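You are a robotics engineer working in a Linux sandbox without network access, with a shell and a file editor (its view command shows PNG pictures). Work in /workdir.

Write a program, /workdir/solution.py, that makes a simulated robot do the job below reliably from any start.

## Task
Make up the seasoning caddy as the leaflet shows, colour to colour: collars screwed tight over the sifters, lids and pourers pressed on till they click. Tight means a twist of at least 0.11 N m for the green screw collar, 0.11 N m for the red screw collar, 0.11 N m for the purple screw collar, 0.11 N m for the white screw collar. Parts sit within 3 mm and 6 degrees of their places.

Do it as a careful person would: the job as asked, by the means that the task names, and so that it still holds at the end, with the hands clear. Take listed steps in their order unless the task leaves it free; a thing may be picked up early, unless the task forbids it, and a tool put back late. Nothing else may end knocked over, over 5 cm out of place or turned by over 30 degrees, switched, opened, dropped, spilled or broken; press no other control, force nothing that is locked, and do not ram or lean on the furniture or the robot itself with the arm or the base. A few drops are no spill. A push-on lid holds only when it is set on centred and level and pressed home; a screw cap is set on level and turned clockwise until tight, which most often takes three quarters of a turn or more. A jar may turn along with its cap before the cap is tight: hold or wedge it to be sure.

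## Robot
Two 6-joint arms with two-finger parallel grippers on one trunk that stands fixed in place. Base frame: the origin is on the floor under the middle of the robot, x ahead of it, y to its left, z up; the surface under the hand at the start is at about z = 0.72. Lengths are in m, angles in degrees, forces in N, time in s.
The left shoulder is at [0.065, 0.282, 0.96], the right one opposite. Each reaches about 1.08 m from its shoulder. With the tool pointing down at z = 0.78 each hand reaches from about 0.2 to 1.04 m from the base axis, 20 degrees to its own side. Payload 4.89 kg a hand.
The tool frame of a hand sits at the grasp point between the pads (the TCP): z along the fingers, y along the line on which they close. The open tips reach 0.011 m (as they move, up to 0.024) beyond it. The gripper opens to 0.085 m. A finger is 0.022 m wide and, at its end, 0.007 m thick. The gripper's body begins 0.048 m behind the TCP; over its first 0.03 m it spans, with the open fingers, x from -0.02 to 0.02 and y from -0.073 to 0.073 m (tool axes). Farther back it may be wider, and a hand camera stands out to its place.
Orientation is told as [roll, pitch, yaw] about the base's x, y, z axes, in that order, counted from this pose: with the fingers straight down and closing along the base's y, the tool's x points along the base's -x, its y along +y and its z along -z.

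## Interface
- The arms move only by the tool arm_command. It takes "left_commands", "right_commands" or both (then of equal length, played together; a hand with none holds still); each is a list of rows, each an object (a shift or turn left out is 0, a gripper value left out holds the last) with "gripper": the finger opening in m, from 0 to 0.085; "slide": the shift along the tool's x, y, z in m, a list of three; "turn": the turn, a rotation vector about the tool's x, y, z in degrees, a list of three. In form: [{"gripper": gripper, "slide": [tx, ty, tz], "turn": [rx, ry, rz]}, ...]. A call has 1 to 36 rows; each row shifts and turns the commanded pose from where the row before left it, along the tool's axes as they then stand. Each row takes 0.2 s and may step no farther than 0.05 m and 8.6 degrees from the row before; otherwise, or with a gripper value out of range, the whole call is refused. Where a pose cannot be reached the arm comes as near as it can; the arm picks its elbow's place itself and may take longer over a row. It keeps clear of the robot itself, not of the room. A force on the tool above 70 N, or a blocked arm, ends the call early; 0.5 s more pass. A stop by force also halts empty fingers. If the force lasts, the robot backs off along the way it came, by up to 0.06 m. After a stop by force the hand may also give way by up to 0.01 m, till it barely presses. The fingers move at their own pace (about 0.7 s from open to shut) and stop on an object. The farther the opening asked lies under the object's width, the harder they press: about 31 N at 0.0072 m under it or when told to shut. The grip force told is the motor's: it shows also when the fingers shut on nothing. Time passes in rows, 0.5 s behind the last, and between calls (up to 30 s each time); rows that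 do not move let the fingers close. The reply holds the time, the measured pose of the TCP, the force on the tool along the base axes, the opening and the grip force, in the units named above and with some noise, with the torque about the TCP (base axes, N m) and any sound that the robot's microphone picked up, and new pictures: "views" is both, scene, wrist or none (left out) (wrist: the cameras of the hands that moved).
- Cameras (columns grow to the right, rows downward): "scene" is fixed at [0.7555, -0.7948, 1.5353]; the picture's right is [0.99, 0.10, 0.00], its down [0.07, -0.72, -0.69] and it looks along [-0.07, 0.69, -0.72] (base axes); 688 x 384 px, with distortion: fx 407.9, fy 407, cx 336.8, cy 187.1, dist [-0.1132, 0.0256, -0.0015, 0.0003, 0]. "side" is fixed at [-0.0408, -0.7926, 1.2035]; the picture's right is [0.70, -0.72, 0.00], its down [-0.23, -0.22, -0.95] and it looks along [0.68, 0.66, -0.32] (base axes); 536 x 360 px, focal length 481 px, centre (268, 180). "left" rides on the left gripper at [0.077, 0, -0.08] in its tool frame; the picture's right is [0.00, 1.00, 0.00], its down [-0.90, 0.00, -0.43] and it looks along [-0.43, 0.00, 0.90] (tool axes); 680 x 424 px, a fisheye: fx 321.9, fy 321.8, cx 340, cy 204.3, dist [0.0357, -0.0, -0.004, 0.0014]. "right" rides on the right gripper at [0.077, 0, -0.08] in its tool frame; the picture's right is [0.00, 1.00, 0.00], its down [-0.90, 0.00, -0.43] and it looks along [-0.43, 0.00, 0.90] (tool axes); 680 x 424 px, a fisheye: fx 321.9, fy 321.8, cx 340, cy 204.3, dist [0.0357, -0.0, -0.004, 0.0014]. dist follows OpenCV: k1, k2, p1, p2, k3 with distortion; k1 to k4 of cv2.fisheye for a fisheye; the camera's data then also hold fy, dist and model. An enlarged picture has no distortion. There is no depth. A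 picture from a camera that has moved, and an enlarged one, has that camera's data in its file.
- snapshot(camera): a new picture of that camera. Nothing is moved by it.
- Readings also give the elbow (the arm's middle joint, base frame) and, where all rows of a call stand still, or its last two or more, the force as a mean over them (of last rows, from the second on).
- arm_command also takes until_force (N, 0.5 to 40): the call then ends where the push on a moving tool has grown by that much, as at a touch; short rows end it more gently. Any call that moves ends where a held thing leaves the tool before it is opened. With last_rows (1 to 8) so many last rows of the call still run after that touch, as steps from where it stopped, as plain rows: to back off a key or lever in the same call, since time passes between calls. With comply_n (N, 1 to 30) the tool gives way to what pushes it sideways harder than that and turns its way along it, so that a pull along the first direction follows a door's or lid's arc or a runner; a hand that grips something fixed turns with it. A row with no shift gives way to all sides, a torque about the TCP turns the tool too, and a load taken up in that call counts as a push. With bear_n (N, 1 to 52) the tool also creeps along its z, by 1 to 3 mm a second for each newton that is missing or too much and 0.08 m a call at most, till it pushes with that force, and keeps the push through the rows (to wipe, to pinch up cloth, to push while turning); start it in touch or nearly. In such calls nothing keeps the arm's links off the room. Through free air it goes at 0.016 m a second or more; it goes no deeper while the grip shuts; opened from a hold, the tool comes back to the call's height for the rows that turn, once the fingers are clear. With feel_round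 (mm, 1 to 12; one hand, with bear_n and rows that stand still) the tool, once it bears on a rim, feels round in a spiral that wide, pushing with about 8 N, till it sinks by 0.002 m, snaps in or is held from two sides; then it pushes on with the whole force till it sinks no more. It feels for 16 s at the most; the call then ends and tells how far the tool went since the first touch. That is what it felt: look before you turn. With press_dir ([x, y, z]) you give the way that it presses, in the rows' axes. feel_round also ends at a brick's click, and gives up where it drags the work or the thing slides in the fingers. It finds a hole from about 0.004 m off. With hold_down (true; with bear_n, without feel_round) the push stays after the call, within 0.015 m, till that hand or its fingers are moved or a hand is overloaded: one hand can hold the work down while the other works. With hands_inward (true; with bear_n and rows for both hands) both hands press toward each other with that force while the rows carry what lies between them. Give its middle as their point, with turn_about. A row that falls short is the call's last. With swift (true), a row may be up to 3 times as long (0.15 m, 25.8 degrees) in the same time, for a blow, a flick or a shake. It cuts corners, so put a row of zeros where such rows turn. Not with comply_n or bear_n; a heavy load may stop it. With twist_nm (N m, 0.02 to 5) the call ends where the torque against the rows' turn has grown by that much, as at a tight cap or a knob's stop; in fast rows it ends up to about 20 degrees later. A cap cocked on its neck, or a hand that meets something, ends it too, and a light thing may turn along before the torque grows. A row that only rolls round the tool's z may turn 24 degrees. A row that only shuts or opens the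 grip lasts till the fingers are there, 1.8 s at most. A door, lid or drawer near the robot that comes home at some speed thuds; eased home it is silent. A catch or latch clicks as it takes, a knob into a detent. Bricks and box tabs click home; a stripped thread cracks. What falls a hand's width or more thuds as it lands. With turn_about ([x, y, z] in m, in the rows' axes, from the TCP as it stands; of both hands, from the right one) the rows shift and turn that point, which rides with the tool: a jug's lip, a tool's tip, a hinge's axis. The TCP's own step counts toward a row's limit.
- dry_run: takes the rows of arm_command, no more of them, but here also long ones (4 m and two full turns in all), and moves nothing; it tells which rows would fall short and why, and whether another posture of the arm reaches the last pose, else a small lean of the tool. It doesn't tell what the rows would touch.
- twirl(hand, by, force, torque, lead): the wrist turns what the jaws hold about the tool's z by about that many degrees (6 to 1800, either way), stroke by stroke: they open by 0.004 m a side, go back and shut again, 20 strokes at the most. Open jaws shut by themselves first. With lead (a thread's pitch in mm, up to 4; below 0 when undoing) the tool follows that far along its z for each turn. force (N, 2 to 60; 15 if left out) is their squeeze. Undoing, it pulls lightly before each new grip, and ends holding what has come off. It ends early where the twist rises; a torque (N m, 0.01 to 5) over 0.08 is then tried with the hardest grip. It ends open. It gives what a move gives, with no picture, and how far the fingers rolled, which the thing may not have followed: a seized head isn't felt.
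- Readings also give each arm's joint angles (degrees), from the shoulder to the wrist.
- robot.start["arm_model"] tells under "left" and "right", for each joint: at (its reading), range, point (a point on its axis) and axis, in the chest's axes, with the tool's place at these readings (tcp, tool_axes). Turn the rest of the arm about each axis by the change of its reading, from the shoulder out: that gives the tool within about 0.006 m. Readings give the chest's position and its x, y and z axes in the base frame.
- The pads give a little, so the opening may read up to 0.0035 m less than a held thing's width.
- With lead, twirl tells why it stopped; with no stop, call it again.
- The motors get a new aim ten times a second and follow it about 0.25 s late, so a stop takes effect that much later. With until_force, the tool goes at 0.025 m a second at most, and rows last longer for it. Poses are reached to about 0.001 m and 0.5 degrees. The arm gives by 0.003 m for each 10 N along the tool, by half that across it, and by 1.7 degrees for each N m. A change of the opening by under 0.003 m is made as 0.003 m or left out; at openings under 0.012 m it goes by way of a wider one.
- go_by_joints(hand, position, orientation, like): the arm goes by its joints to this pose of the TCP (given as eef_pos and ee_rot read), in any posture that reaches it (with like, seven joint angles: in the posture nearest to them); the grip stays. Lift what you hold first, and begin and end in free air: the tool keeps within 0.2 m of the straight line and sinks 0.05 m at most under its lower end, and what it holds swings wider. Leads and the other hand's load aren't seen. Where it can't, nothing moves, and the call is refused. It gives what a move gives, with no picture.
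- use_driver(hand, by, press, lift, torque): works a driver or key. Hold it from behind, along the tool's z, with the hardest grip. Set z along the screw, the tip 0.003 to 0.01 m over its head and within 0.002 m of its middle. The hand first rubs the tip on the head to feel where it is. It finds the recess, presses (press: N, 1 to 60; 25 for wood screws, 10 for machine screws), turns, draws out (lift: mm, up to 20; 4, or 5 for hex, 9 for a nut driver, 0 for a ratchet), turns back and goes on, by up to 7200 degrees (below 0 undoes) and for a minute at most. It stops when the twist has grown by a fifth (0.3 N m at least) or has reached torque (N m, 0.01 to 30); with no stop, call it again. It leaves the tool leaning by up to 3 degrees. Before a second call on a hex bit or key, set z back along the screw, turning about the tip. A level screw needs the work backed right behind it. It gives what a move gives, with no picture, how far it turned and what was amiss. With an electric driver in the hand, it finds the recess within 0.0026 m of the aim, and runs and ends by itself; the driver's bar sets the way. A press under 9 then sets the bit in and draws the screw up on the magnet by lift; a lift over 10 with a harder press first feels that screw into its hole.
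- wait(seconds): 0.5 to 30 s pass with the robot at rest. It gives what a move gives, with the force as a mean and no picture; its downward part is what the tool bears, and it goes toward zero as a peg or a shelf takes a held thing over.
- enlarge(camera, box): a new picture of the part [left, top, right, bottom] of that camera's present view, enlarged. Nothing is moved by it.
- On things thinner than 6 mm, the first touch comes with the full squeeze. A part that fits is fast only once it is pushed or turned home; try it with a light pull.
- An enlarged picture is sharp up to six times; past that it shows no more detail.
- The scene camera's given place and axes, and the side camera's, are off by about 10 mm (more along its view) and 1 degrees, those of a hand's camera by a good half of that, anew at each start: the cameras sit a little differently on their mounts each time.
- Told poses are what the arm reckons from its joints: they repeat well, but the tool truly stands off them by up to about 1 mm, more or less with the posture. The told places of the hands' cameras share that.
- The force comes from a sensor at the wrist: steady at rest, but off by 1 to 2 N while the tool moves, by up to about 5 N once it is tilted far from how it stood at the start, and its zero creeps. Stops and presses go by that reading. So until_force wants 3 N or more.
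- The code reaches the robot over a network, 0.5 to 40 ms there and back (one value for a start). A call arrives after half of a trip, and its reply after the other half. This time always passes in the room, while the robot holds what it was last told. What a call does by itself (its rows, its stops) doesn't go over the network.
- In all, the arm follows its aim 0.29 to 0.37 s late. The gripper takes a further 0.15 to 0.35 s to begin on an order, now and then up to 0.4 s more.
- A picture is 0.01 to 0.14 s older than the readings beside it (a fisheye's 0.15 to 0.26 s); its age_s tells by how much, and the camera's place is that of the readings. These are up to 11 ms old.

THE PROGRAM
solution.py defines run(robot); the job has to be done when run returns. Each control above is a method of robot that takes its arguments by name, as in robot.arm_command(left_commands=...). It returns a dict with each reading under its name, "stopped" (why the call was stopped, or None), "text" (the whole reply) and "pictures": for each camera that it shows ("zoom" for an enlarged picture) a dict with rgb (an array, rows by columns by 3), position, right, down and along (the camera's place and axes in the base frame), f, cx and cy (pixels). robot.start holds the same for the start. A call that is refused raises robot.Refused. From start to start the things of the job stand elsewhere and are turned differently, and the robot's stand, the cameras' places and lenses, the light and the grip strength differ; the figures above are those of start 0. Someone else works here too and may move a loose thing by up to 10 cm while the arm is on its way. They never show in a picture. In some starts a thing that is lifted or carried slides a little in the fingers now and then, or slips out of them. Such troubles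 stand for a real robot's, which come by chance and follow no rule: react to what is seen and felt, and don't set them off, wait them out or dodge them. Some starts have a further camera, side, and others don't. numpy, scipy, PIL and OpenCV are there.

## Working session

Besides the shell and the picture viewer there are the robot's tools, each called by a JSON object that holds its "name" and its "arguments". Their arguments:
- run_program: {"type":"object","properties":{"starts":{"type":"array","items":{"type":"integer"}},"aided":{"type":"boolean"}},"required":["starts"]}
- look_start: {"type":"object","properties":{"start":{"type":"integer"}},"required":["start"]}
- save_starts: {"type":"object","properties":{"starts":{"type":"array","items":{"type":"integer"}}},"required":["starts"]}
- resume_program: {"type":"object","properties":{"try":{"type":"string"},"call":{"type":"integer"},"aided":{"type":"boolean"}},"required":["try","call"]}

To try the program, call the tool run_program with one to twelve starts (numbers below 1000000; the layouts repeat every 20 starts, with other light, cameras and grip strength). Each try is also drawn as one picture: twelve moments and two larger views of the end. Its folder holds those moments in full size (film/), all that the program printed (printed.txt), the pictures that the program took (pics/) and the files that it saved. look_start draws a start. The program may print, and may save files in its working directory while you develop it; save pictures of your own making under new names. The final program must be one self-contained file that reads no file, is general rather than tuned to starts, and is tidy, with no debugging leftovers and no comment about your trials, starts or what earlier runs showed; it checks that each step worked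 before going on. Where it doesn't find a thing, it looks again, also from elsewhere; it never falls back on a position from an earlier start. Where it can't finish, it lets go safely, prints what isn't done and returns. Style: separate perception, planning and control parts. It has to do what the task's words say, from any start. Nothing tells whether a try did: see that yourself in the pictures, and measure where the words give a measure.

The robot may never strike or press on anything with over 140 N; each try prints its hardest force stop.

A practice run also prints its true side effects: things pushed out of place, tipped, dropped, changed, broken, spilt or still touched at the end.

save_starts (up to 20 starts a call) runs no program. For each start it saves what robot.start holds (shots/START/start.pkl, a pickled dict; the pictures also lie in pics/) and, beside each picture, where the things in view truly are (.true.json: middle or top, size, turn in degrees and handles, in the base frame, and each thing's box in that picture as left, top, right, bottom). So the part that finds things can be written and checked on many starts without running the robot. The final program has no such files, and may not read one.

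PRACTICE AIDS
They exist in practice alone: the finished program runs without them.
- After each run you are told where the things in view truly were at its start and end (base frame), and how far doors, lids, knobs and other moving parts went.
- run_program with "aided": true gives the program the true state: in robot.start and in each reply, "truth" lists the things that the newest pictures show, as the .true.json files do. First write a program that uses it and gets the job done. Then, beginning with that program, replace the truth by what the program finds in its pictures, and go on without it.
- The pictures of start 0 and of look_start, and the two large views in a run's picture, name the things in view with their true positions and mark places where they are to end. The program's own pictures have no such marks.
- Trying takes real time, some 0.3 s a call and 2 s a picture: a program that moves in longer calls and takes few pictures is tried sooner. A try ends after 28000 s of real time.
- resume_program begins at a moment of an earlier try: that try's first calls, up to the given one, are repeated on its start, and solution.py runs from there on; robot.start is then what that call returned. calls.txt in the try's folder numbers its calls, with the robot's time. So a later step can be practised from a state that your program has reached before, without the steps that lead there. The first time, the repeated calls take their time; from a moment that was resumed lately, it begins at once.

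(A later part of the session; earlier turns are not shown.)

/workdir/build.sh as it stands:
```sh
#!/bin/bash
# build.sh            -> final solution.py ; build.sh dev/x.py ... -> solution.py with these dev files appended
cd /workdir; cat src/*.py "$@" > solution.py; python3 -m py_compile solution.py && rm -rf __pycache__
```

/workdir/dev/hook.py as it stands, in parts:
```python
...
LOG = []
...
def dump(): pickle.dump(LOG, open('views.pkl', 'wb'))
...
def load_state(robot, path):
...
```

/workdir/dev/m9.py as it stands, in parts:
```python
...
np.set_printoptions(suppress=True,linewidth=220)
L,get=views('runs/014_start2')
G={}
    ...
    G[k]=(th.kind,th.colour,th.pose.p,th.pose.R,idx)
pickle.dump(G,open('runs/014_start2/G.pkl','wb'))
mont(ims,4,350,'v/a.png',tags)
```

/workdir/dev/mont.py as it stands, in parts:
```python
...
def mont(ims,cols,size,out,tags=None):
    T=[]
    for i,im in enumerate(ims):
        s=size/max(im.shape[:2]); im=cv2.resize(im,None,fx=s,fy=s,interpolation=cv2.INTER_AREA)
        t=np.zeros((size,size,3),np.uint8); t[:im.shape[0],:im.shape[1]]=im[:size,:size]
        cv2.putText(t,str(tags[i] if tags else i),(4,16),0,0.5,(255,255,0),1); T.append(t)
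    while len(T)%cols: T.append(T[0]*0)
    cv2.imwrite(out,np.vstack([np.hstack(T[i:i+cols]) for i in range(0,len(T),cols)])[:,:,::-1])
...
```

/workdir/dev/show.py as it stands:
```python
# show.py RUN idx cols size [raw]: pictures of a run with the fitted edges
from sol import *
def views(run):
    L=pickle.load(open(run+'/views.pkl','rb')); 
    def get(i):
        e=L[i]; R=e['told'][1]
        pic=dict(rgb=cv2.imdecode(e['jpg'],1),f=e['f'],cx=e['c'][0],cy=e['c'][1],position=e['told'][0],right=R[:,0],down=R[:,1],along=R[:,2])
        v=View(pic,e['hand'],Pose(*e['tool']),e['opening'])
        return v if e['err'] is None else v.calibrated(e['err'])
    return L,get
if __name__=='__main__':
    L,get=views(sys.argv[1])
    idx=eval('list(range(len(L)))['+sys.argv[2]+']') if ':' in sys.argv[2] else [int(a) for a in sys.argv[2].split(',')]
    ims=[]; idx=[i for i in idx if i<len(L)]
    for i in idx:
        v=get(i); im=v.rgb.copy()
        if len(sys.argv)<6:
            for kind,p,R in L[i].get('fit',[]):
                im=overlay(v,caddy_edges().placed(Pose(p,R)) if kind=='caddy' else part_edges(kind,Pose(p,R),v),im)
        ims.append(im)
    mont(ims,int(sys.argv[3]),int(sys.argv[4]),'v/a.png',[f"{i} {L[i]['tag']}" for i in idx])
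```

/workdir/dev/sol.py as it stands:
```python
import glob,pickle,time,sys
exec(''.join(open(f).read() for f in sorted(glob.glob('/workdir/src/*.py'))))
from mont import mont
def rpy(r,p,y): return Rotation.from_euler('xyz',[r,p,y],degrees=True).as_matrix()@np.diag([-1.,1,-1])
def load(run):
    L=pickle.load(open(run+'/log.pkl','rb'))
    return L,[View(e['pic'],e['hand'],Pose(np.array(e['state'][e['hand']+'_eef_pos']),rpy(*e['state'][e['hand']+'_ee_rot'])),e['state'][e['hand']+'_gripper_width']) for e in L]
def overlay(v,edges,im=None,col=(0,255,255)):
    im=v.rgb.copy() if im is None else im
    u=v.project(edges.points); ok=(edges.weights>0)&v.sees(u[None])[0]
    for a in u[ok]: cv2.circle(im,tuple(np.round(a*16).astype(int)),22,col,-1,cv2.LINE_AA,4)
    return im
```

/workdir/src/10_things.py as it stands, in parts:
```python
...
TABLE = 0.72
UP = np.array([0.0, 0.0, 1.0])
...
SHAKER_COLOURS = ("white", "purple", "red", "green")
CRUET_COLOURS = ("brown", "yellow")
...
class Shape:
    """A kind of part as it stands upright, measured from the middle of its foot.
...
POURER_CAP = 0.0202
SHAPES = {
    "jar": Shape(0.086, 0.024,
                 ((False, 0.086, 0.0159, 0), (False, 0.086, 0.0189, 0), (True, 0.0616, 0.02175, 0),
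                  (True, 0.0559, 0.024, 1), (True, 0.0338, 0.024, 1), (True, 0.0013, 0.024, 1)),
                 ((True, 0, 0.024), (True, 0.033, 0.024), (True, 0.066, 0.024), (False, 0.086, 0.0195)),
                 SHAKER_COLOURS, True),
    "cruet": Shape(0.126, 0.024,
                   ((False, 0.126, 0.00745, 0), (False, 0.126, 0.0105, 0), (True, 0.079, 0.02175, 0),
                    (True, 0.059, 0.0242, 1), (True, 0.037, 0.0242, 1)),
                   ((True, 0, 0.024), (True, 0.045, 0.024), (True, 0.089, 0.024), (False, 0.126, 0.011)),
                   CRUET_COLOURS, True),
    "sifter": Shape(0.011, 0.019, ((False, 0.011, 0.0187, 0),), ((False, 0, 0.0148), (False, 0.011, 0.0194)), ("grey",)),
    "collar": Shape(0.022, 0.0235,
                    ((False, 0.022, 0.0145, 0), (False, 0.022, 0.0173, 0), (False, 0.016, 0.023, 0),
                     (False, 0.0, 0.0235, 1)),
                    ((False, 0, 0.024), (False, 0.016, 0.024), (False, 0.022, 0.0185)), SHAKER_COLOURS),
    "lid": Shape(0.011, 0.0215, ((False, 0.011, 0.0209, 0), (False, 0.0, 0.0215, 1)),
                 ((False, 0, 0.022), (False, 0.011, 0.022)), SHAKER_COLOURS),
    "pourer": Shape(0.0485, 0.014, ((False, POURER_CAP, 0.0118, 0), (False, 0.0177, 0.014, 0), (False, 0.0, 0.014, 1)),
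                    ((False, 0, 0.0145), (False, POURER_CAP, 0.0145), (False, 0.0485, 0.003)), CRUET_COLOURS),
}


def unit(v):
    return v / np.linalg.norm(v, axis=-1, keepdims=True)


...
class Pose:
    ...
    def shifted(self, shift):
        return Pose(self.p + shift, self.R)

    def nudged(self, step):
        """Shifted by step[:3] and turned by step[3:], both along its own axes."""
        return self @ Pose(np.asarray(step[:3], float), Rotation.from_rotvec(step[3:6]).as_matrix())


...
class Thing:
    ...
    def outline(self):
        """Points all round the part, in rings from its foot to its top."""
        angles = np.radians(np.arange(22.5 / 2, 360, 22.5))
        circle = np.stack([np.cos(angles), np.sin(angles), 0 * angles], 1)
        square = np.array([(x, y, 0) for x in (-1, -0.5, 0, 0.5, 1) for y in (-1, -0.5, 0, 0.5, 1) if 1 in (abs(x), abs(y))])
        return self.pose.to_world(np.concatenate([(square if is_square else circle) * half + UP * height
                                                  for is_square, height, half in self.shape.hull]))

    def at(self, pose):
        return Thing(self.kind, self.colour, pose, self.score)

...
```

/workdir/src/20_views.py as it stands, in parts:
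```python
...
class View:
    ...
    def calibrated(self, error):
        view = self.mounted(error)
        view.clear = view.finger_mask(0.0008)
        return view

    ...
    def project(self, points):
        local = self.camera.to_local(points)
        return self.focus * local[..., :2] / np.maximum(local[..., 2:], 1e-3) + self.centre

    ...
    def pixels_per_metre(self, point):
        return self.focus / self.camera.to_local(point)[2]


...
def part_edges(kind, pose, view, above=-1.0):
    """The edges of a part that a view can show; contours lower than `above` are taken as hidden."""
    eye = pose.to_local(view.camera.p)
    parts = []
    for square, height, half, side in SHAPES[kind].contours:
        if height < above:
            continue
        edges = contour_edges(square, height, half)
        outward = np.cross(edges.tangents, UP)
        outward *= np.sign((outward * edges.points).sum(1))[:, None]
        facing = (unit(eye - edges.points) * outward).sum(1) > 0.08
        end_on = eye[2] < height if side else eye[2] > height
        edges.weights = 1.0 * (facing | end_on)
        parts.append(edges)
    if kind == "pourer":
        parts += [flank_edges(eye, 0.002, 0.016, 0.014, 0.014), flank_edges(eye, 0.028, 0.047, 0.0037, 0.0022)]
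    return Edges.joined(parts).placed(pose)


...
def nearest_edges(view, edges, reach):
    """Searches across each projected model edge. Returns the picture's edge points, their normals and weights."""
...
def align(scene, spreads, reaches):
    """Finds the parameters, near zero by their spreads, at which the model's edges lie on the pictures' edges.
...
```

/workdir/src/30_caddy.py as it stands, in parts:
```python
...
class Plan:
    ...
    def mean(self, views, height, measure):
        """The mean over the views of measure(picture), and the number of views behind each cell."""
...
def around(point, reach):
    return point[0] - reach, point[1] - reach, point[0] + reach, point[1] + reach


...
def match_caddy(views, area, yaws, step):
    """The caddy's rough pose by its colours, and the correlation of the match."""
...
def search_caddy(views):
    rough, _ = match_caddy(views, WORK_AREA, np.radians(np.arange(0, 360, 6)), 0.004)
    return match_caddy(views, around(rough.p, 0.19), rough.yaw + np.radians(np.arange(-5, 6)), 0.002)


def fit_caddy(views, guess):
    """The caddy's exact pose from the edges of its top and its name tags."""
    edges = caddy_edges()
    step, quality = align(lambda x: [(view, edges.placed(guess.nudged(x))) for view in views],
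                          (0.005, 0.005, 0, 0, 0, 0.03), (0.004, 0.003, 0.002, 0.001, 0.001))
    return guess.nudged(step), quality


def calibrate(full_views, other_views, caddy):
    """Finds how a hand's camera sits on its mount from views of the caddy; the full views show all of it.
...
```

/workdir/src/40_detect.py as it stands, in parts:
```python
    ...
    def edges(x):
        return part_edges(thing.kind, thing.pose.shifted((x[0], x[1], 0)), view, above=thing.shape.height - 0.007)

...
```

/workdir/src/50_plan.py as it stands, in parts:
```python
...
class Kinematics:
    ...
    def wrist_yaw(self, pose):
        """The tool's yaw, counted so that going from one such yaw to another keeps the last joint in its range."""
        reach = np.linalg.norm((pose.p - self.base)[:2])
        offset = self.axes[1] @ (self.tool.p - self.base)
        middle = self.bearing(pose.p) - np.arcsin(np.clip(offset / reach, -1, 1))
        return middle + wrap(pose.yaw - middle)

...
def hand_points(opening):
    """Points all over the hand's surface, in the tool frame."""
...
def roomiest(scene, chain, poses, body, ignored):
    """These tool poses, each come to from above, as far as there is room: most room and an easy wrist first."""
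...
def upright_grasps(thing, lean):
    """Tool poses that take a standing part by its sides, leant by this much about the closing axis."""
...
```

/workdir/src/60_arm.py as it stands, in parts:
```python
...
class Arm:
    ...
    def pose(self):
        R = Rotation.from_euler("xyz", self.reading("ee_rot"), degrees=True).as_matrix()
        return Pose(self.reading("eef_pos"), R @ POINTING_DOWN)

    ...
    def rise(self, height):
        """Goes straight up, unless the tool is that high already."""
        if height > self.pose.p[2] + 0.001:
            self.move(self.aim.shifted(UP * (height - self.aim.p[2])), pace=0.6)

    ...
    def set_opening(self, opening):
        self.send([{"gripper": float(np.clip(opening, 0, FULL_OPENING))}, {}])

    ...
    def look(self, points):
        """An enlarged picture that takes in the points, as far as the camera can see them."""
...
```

View /workdir/v/a.png

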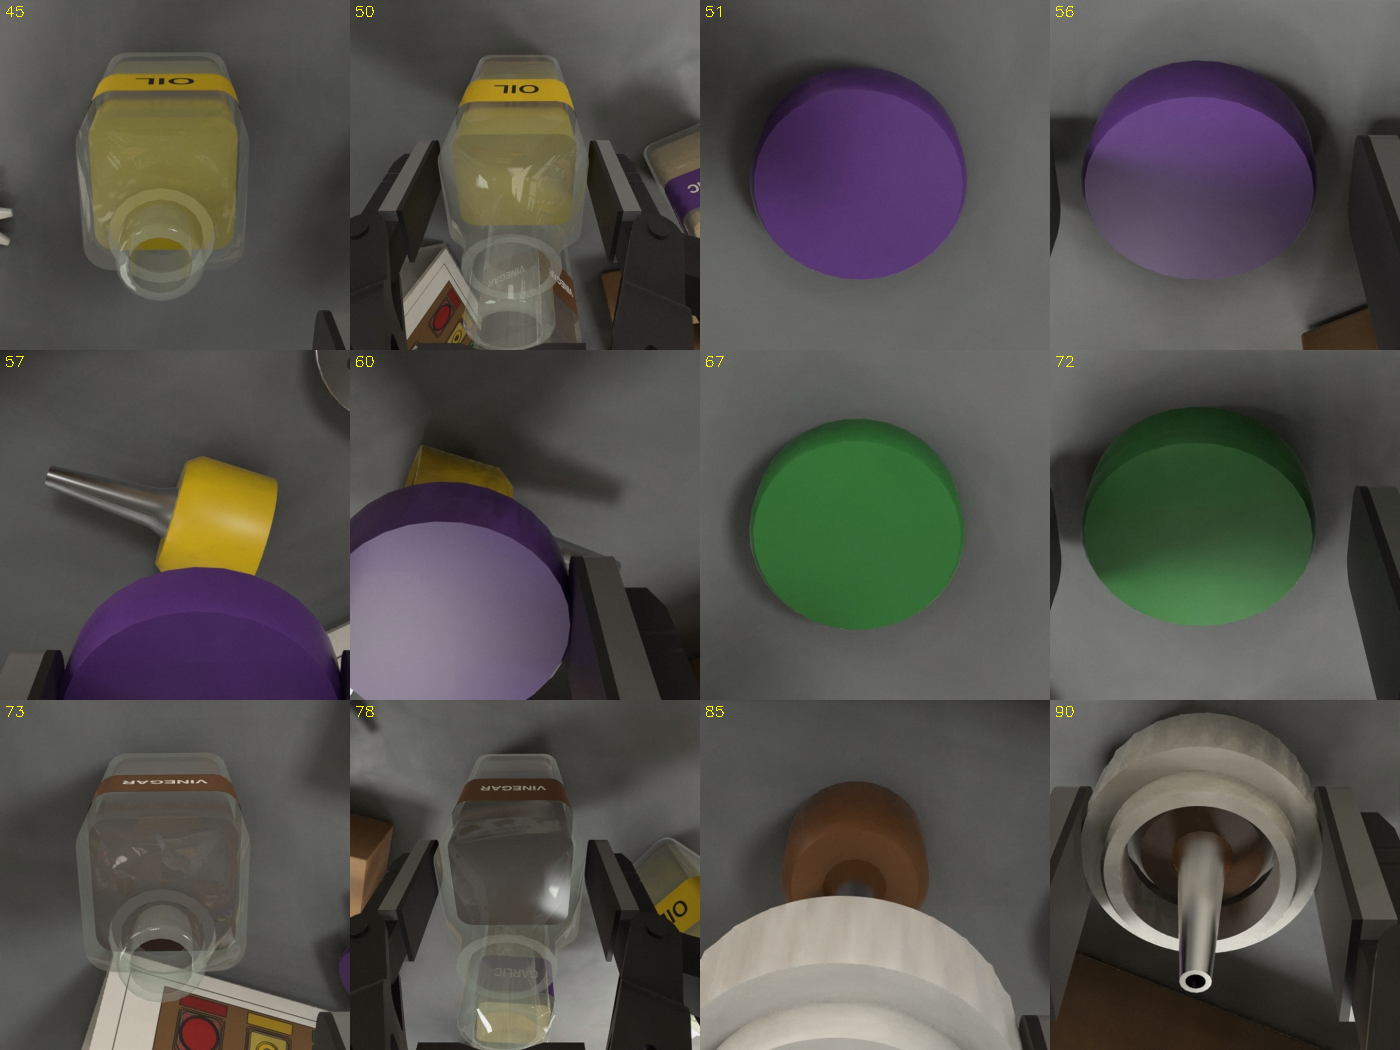

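```bash
cd /workdir; python3 - <<'E'
p='/workdir/src/20_views.py'; s=open(p).read()
s=s.replace('''        facing = (unit(eye - edges.points) * outward).sum(1) > 0.08
        end_on = eye[2] < height if side else eye[2] > height
        edges.weights = 1.0 * (facing | end_on)
''','''        facing = (unit(eye - edges.points) * outward).sum(1)
        if side < 0:
            edges.weights = 1.0 * (facing < 0)
        else:
            edges.weights = 1.0 * ((facing > 0.08) | (eye[2] < height if side else eye[2] > height))
''')
open(p,'w').write(s)
E
cat > dev/m10.py <<'E'
from show import *
import dataclasses
np.set_printoptions(suppress=True,linewidth=220)
L,get=views('runs/014_start2'); G=pickle.load(open('runs/014_start2/G.pkl','rb'))
init={'lid':[(0,11,20.5,0),(0,0.3,21.4,1)],
'sifter':[(0,10.6,18.9,-1),(0,8.3,19,1)],
'collar':[(0,22,14.5,0),(0,22,17.3,0),(0,16,23,-1),(0,16,23,1),(0,0,23.5,1)],
'jar':[(0,86,15.9,0),(0,86,18.9,0),(1,61.6,21.75,0),(1,55.9,24,1),(1,33.8,24,1),(1,1.3,24,1)],
'cruet':[(0,126,7.45,0),(0,126,10.5,0),(1,79,21.75,0),(1,59,24,1),(1,37,24,1),(1,1.3,24,1)]}
ims=[]
for kind,C in init.items():
    inst=[(Pose(p,R),[get(i) for i in idx]) for k,c,p,R,idx in G.values() if k==kind]
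    C=np.array(C,float); n=len(C)
    def scene(x):
        con=tuple((bool(c[0]),(c[1]/1000+x[2*j]),c[2]/1000+x[2*j+1],int(c[3])) for j,c in enumerate(C))
        SHAPES[kind]=dataclasses.replace(SHAPES[kind],contours=con)
        out=[]
        for m,(P,V) in enumerate(inst):
            y=x[2*n+3*m:]; Q=P.nudged((y[0],y[1],0,0,0,y[2])); out+=[(v,part_edges(kind,Q,v)) for v in V]
        return out
    sp=[]
    for c in C: sp+=[0.002,0.001*(not(c[0] and c[3]==1))]
    x,q=align(scene,sp+[0.002,0.002,0.02*C[:,0].max()]*len(inst),(0.002,0.0015,0.001,0.001,0.0007,0.0007))
    S=scene(x); print(kind,round(q,2),[(round(c[1]*1000,2),round(c[2]*1000,2)) for c in SHAPES[kind].contours].__repr__().replace('np.float64',''))
    st=[]
    for v,e in S:
        sc=v.pixels_per_metre(e.points.mean(0)); f,a,w,c=nearest_edges(v,e,max(2,0.0007*sc)); g=((f-v.project(e.points))*a).sum(1)/sc*1000
        st.append(np.stack([g,w,c]).reshape(3,n,56))
    st=np.concatenate(st,2)
    print('   seen',(st[1].sum(1)/st[2].sum(1)).round(2),'rms',np.sqrt((st[0]**2*st[1]).sum(1)/st[1].sum(1)).round(2))
    if kind=='cruet': ims=[overlay(*S[j]) for j in (0,1,2,8)]
mont(ims,4,380,'v/a.png')
E
python3 dev/m10.py
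```

```text
lid 0.82 [((10.61), (20.56)), ((-0.89), (21.39))]
   seen [0.89 0.85] rms [0.18 0.15]
sifter 0.94 [((10.21), (18.63)), ((10.01), (18.63))]
   seen [0.99 0.99] rms [0.15 0.15]
collar 0.86 [((21.74), (14.51)), ((21.86), (17.38)), ((15.66), (22.96)), ((15.59), (22.91)), ((-0.18), (23.2))]
   seen [0.99 0.9  0.94 0.88 0.96] rms [0.16 0.21 0.2  0.16 0.17]
jar 0.79 [((86.3), (15.93)), ((86.29), (18.98)), ((62.15), (21.64)), ((56.47), (24.0)), ((34.36), (24.0)), ((1.87), (24.0))]
   seen [0.89 0.94 0.94 0.99 0.99 0.97] rms [0.23 0.24 0.19 0.26 0.2  0.19]
cruet 0.74 [((125.86), (7.44)), ((125.14), (10.19)), ((79.6), (21.65)), ((59.6), (24.0)), ((37.46), (24.0)), ((1.11), (24.0))]
   seen [0.91 0.85 0.86 0.97 0.99 0.97] rms [0.26 0.31 0.19 0.11 0.13 0.14]
```

View /workdir/v/a.png

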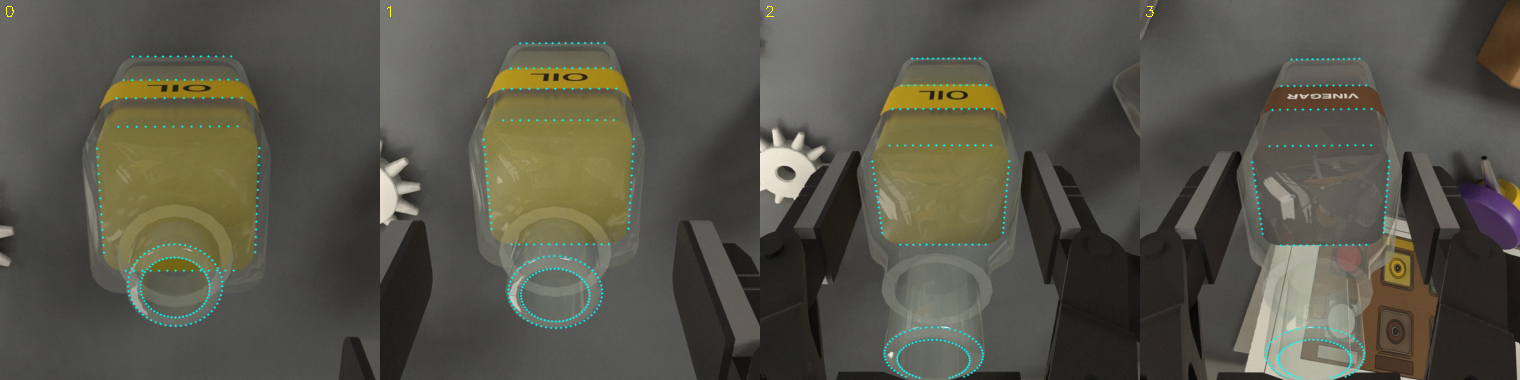

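```bash
cd /workdir; python3 - <<'E'
p='/workdir/src/10_things.py'; s=open(p).read()
a=s.index('SHAPES = {'); b=s.index('def unit(v)')
s=s[:a]+'''SHAPES = {
    "jar": Shape(0.086, 0.024,
                 ((False, 0.086, 0.0159, 0), (False, 0.086, 0.0189, 0), (True, 0.0618, 0.0217, 0),
                  (True, 0.0561, 0.024, 1), (True, 0.034, 0.024, 1), (True, 0.0015, 0.024, 1)),
                 ((True, 0, 0.024), (True, 0.033, 0.024), (True, 0.066, 0.024), (False, 0.086, 0.0195)),
                 SHAKER_COLOURS, True),
    "cruet": Shape(0.126, 0.024,
                   ((False, 0.126, 0.0075, 0), (False, 0.1256, 0.0103, 0), (True, 0.0794, 0.0217, 0),
                    (True, 0.0594, 0.024, 1), (True, 0.0373, 0.024, 1), (True, 0.0012, 0.024, 1)),
                   ((True, 0, 0.024), (True, 0.045, 0.024), (True, 0.089, 0.024), (False, 0.126, 0.011)),
                   CRUET_COLOURS, True),
    "sifter": Shape(0.011, 0.019, ((False, 0.0105, 0.01865, 0),),
                    ((False, 0, 0.0148), (False, 0.008, 0.0194), (False, 0.011, 0.0194)), ("grey",)),
    "collar": Shape(0.022, 0.0235,
                    ((False, 0.022, 0.0145, 0), (False, 0.022, 0.01735, 0), (False, 0.0159, 0.02295, 0),
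                     (False, 0.0, 0.0232, 1)),
                    ((False, 0, 0.024), (False, 0.016, 0.024), (False, 0.022, 0.0185)), SHAKER_COLOURS),
    "lid": Shape(0.011, 0.0215, ((False, 0.0109, 0.02055, 0), (False, -0.0004, 0.0214, 1)),
                 ((False, 0, 0.022), (False, 0.011, 0.022)), SHAKER_COLOURS),
    "pourer": Shape(0.0485, 0.014, ((False, POURER_CAP, 0.0118, 0), (False, 0.0177, 0.014, 0), (False, 0.0, 0.014, 1)),
                    ((False, 0, 0.0145), (False, POURER_CAP, 0.0145), (False, 0.0485, 0.003)), CRUET_COLOURS),
}


'''+s[b:]
open(p,'w').write(s)
E
grep -n " 80\.[678]" runs/014_start2/calls.txt | tail -1
cat > dev/e7.py <<'E'
def run(robot):
    job=load_state(robot,'/workdir/runs/014_start2/s0.pkl'); arm=job.worker; sc=job.scene
    try:
        for thing in sc.loose:
            if thing.kind!='pourer': continue
            arm.rise(0.9); arm.set_opening(0.05)
            up=thing.at(Pose(thing.middle*[1,1,0]+UP*TABLE)) if thing.lying else thing
            gs=roomiest(sc,arm.chain,upright_grasps(up,0),hand_points(arm.opening),[thing])
            gs=sorted(gs,key=lambda g:arm.chain.wrist_yaw(g)); gs=[gs[int(i)] for i in np.linspace(0,len(gs)-1,4)]
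            for g in gs:
                for h in (0.06,0.025) if thing.lying else (0.06,0.0):
                    (job.travel if h==0.06 else Arm.move)(arm,g.shifted(UP*h))
                    v=arm.look(thing.outline()); LOG[-1].update(thing=(id(thing),thing.kind,thing.colour,thing.pose.p,thing.pose.R))
    except Exception: traceback.print_exc()
    dump()
E
./build.sh dev/hook.py dev/e7.py; python3 dev/show.py runs/014_start2 15:21 6 250 raw
```

```text
47:47 80.7 s enlarge
```

View /workdir/v/a.png

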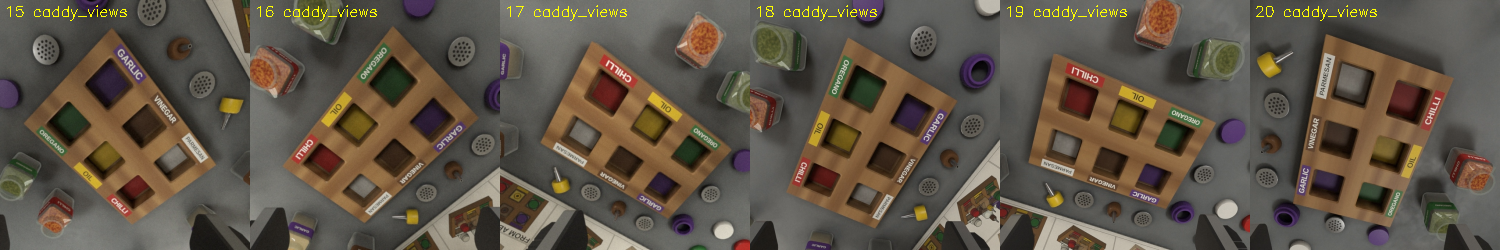

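{"name": "resume_program", "arguments": {"try": "014_start2", "call": 47, "aided": true}}

```text
start 2: the program ran to its end; ended at 173 s after 53 calls; force stops 0; side effects: none; picture: runs/015_start2/film.png
truly, at the start (base frame, m): oak caddy middle [0.615, -0.2, 0.739], turned -90.0 degrees; oregano jar middle [0.452, -0.121, 0.763], turned 14.0 degrees; steel sifter middle [0.76, -0.218, 0.725], turned 86.0 degrees; chilli jar middle [0.443, -0.213, 0.763], turned -85.0 degrees; steel sifter middle [0.761, -0.088, 0.725], turned 91.0 degrees; garlic jar middle [0.627, -0.436, 0.763], turned 13.0 degrees; steel sifter middle [0.362, 0.083, 0.725], turned -121.0 degrees; parmesan jar middle [0.456, -0.457, 0.763], turned -126.0 degrees; steel sifter middle [0.621, -0.023, 0.725], turned 99.0 degrees; oil cruet middle [0.722, -0.517, 0.783], turned 164.0 degrees; vinegar cruet middle [0.75, -0.399, 0.783], turned -72.0 degrees; green screw collar middle [0.85, 0.087, 0.731], turned -2.0 degrees; green shaker lid middle [0.763, 0.066, 0.725], turned 138.0 degrees; red screw collar middle [0.449, 0.034, 0.731], turned -100.0 degrees; red shaker lid middle [0.687, 0.14, 0.725], turned 125.0 degrees; purple screw collar middle [0.715, -0.019, 0.731], turned 56.0 degrees
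truly, at the end (base frame, m): oak caddy middle [0.615, -0.2, 0.739], turned -90.0 degrees; oregano jar middle [0.452, -0.121, 0.763], turned 14.0 degrees; steel sifter middle [0.76, -0.218, 0.725], turned 86.0 degrees; chilli jar middle [0.443, -0.213, 0.763], turned -85.0 degrees; steel sifter middle [0.761, -0.088, 0.725], turned 91.0 degrees; garlic jar middle [0.627, -0.436, 0.763], turned 13.0 degrees; steel sifter middle [0.362, 0.083, 0.725], turned -121.0 degrees; parmesan jar middle [0.456, -0.457, 0.763], turned -126.0 degrees; steel sifter middle [0.621, -0.023, 0.725], turned 99.0 degrees; oil cruet middle [0.722, -0.517, 0.783], turned 164.0 degrees; vinegar cruet middle [0.75, -0.399, 0.783], turned -72.0 degrees; green screw collar middle [0.85, 0.087, 0.731], turned -2.0 degrees; green shaker lid middle [0.763, 0.066, 0.725], turned 138.0 degrees; red screw collar middle [0.449, 0.034, 0.731], turned -100.0 degrees; red shaker lid middle [0.687, 0.14, 0.725], turned 125.0 degrees; purple screw collar middle [0.715, -0.019, 0.731], turned 56.0 degrees
```

```bash
cd /workdir; cat > dev/m11.py <<'E'
from show import *
np.set_printoptions(suppress=True,linewidth=220,precision=2)
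L,get=views('runs/014_start2')
V=[get(i) for i in range(21)]
c,s=search_caddy(V[:15]); print(c.p,np.degrees(c.yaw),s)
for v in V[15:]:
    r,s=match_caddy([v],around(c.p,0.19),c.yaw+np.radians(np.arange(-3,4)),0.002); f,q=fit_caddy([v],r); print(v.hand,round(s,2),r.p*1000,f.p*1000,round(np.degrees(f.yaw),2),round(q,2))
e,c,q=calibrate(V[18:],V[:9],c); print(e*1000,c.p*1000,np.degrees(c.yaw),q)
for oth in ([],V[9:15]):
    e,c2,q=calibrate(V[15:18],oth,c); print(e*1000,c2.p*1000,np.degrees(c2.yaw),q)
    for v in V[9:18]:
        f,q=fit_caddy([v.calibrated(e)],c2); print('  ',(f.p-c2.p)[:2]*1000,round(np.degrees(f.yaw),2),round(q,2),end='')
    print()
E
python3 dev/m11.py
```

```text
[ 0.61 -0.2   0.72] -90.00000000000001 0.8023868799209595
left 0.71 [ 622. -196.  720.] [ 623.1  -195.02  720.  ] -90.19 0.34
left 0.76 [ 612. -192.  720.] [ 611.31 -191.69  720.  ] -90.09 0.3
left 0.75 [ 606. -202.  720.] [ 605.92 -202.91  720.  ] -90.02 0.3
right 0.79 [ 612. -202.  720.] [ 611.53 -202.29  720.  ] -90.11 0.48
right 0.78 [ 616. -206.  720.] [ 616.95 -204.54  720.  ] -90.05 0.37
right 0.69 [ 620. -200.  720.] [ 620.18 -198.96  720.  ] -90.12 0.36
[-1.28  4.02  1.96 -0.6   2.58 -0.9 ] [ 615.56 -200.37  720.  ] -90.03353504311424 0.8617591482223331
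[-11.09  -5.48  10.61  -3.94   3.86  -4.34] [ 615.13 -199.77  720.  ] -89.69988903773393 0.9320371356495456
   [2.16 0.03] -89.88 0.36   [0. 0.] -89.7 0.0   [0. 0.] -89.7 0.0   [ 0.73 -1.31] -89.72 0.97   [ 0.79 -0.26] -89.69 0.85   [0.71 0.35] -89.63 0.8   [0.01 0.03] -89.66 0.95   [ 0.04 -0.03] -89.73 0.95   [-0.06 -0.  ] -89.7 0.88
[-13.44  -5.12   9.59  -5.78  11.03   6.05] [ 614.93 -200.07  720.  ] -90.30494028160068 0.830023417400088
   [-3.77 -0.14] -89.98 0.36   [0. 0.] -90.3 0.0   [0. 0.] -90.3 0.0   [0.89 0.34] -90.11 0.78   [1.3  0.18] -90.1 0.73   [ 0.92 -0.51] -90.25 0.66   [-0.18 -0.  ] -90.31 0.91   [0.1  0.15] -90.33 0.95   [-0.12 -0.25] -90.3 0.83
```

```bash
cd /workdir; wc -l src/* dev/*; cat build.sh
```

```text
    15 src/00_head.py
   182 src/10_things.py
   190 src/20_views.py
   137 src/30_caddy.py
   245 src/40_detect.py
   223 src/50_plan.py
   120 src/60_arm.py
   202 src/70_job.py
    54 dev/cal.py
    53 dev/core.py
    19 dev/e1.py
    21 dev/e2.py
    16 dev/e3.py
    24 dev/e4.py
    16 dev/e5.py
    25 dev/e6.py
    15 dev/e7.py
    71 dev/hook.py
    15 dev/m1.py
    32 dev/m10.py
    13 dev/m11.py
    12 dev/m2.py
    38 dev/m3.py
    20 dev/m4.py
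     5 dev/m5.py
    17 dev/m6.py
    11 dev/m7.py
    11 dev/m8.py
    16 dev/m9.py
    13 dev/mont.py
    21 dev/show.py
    12 dev/sol.py
    16 dev/t1.py
    13 dev/t2.py
    15 dev/t3.py
     7 dev/t3b.py
    24 dev/t4.py
    11 dev/t5.py
    72 dev/xlib.py
  2022 total
#!/bin/bash
# build.sh            -> final solution.py ; build.sh dev/x.py ... -> solution.py with these dev files appended
cd /workdir; cat src/*.py "$@" > solution.py; python3 -m py_compile solution.py && rm -rf __pycache__
```

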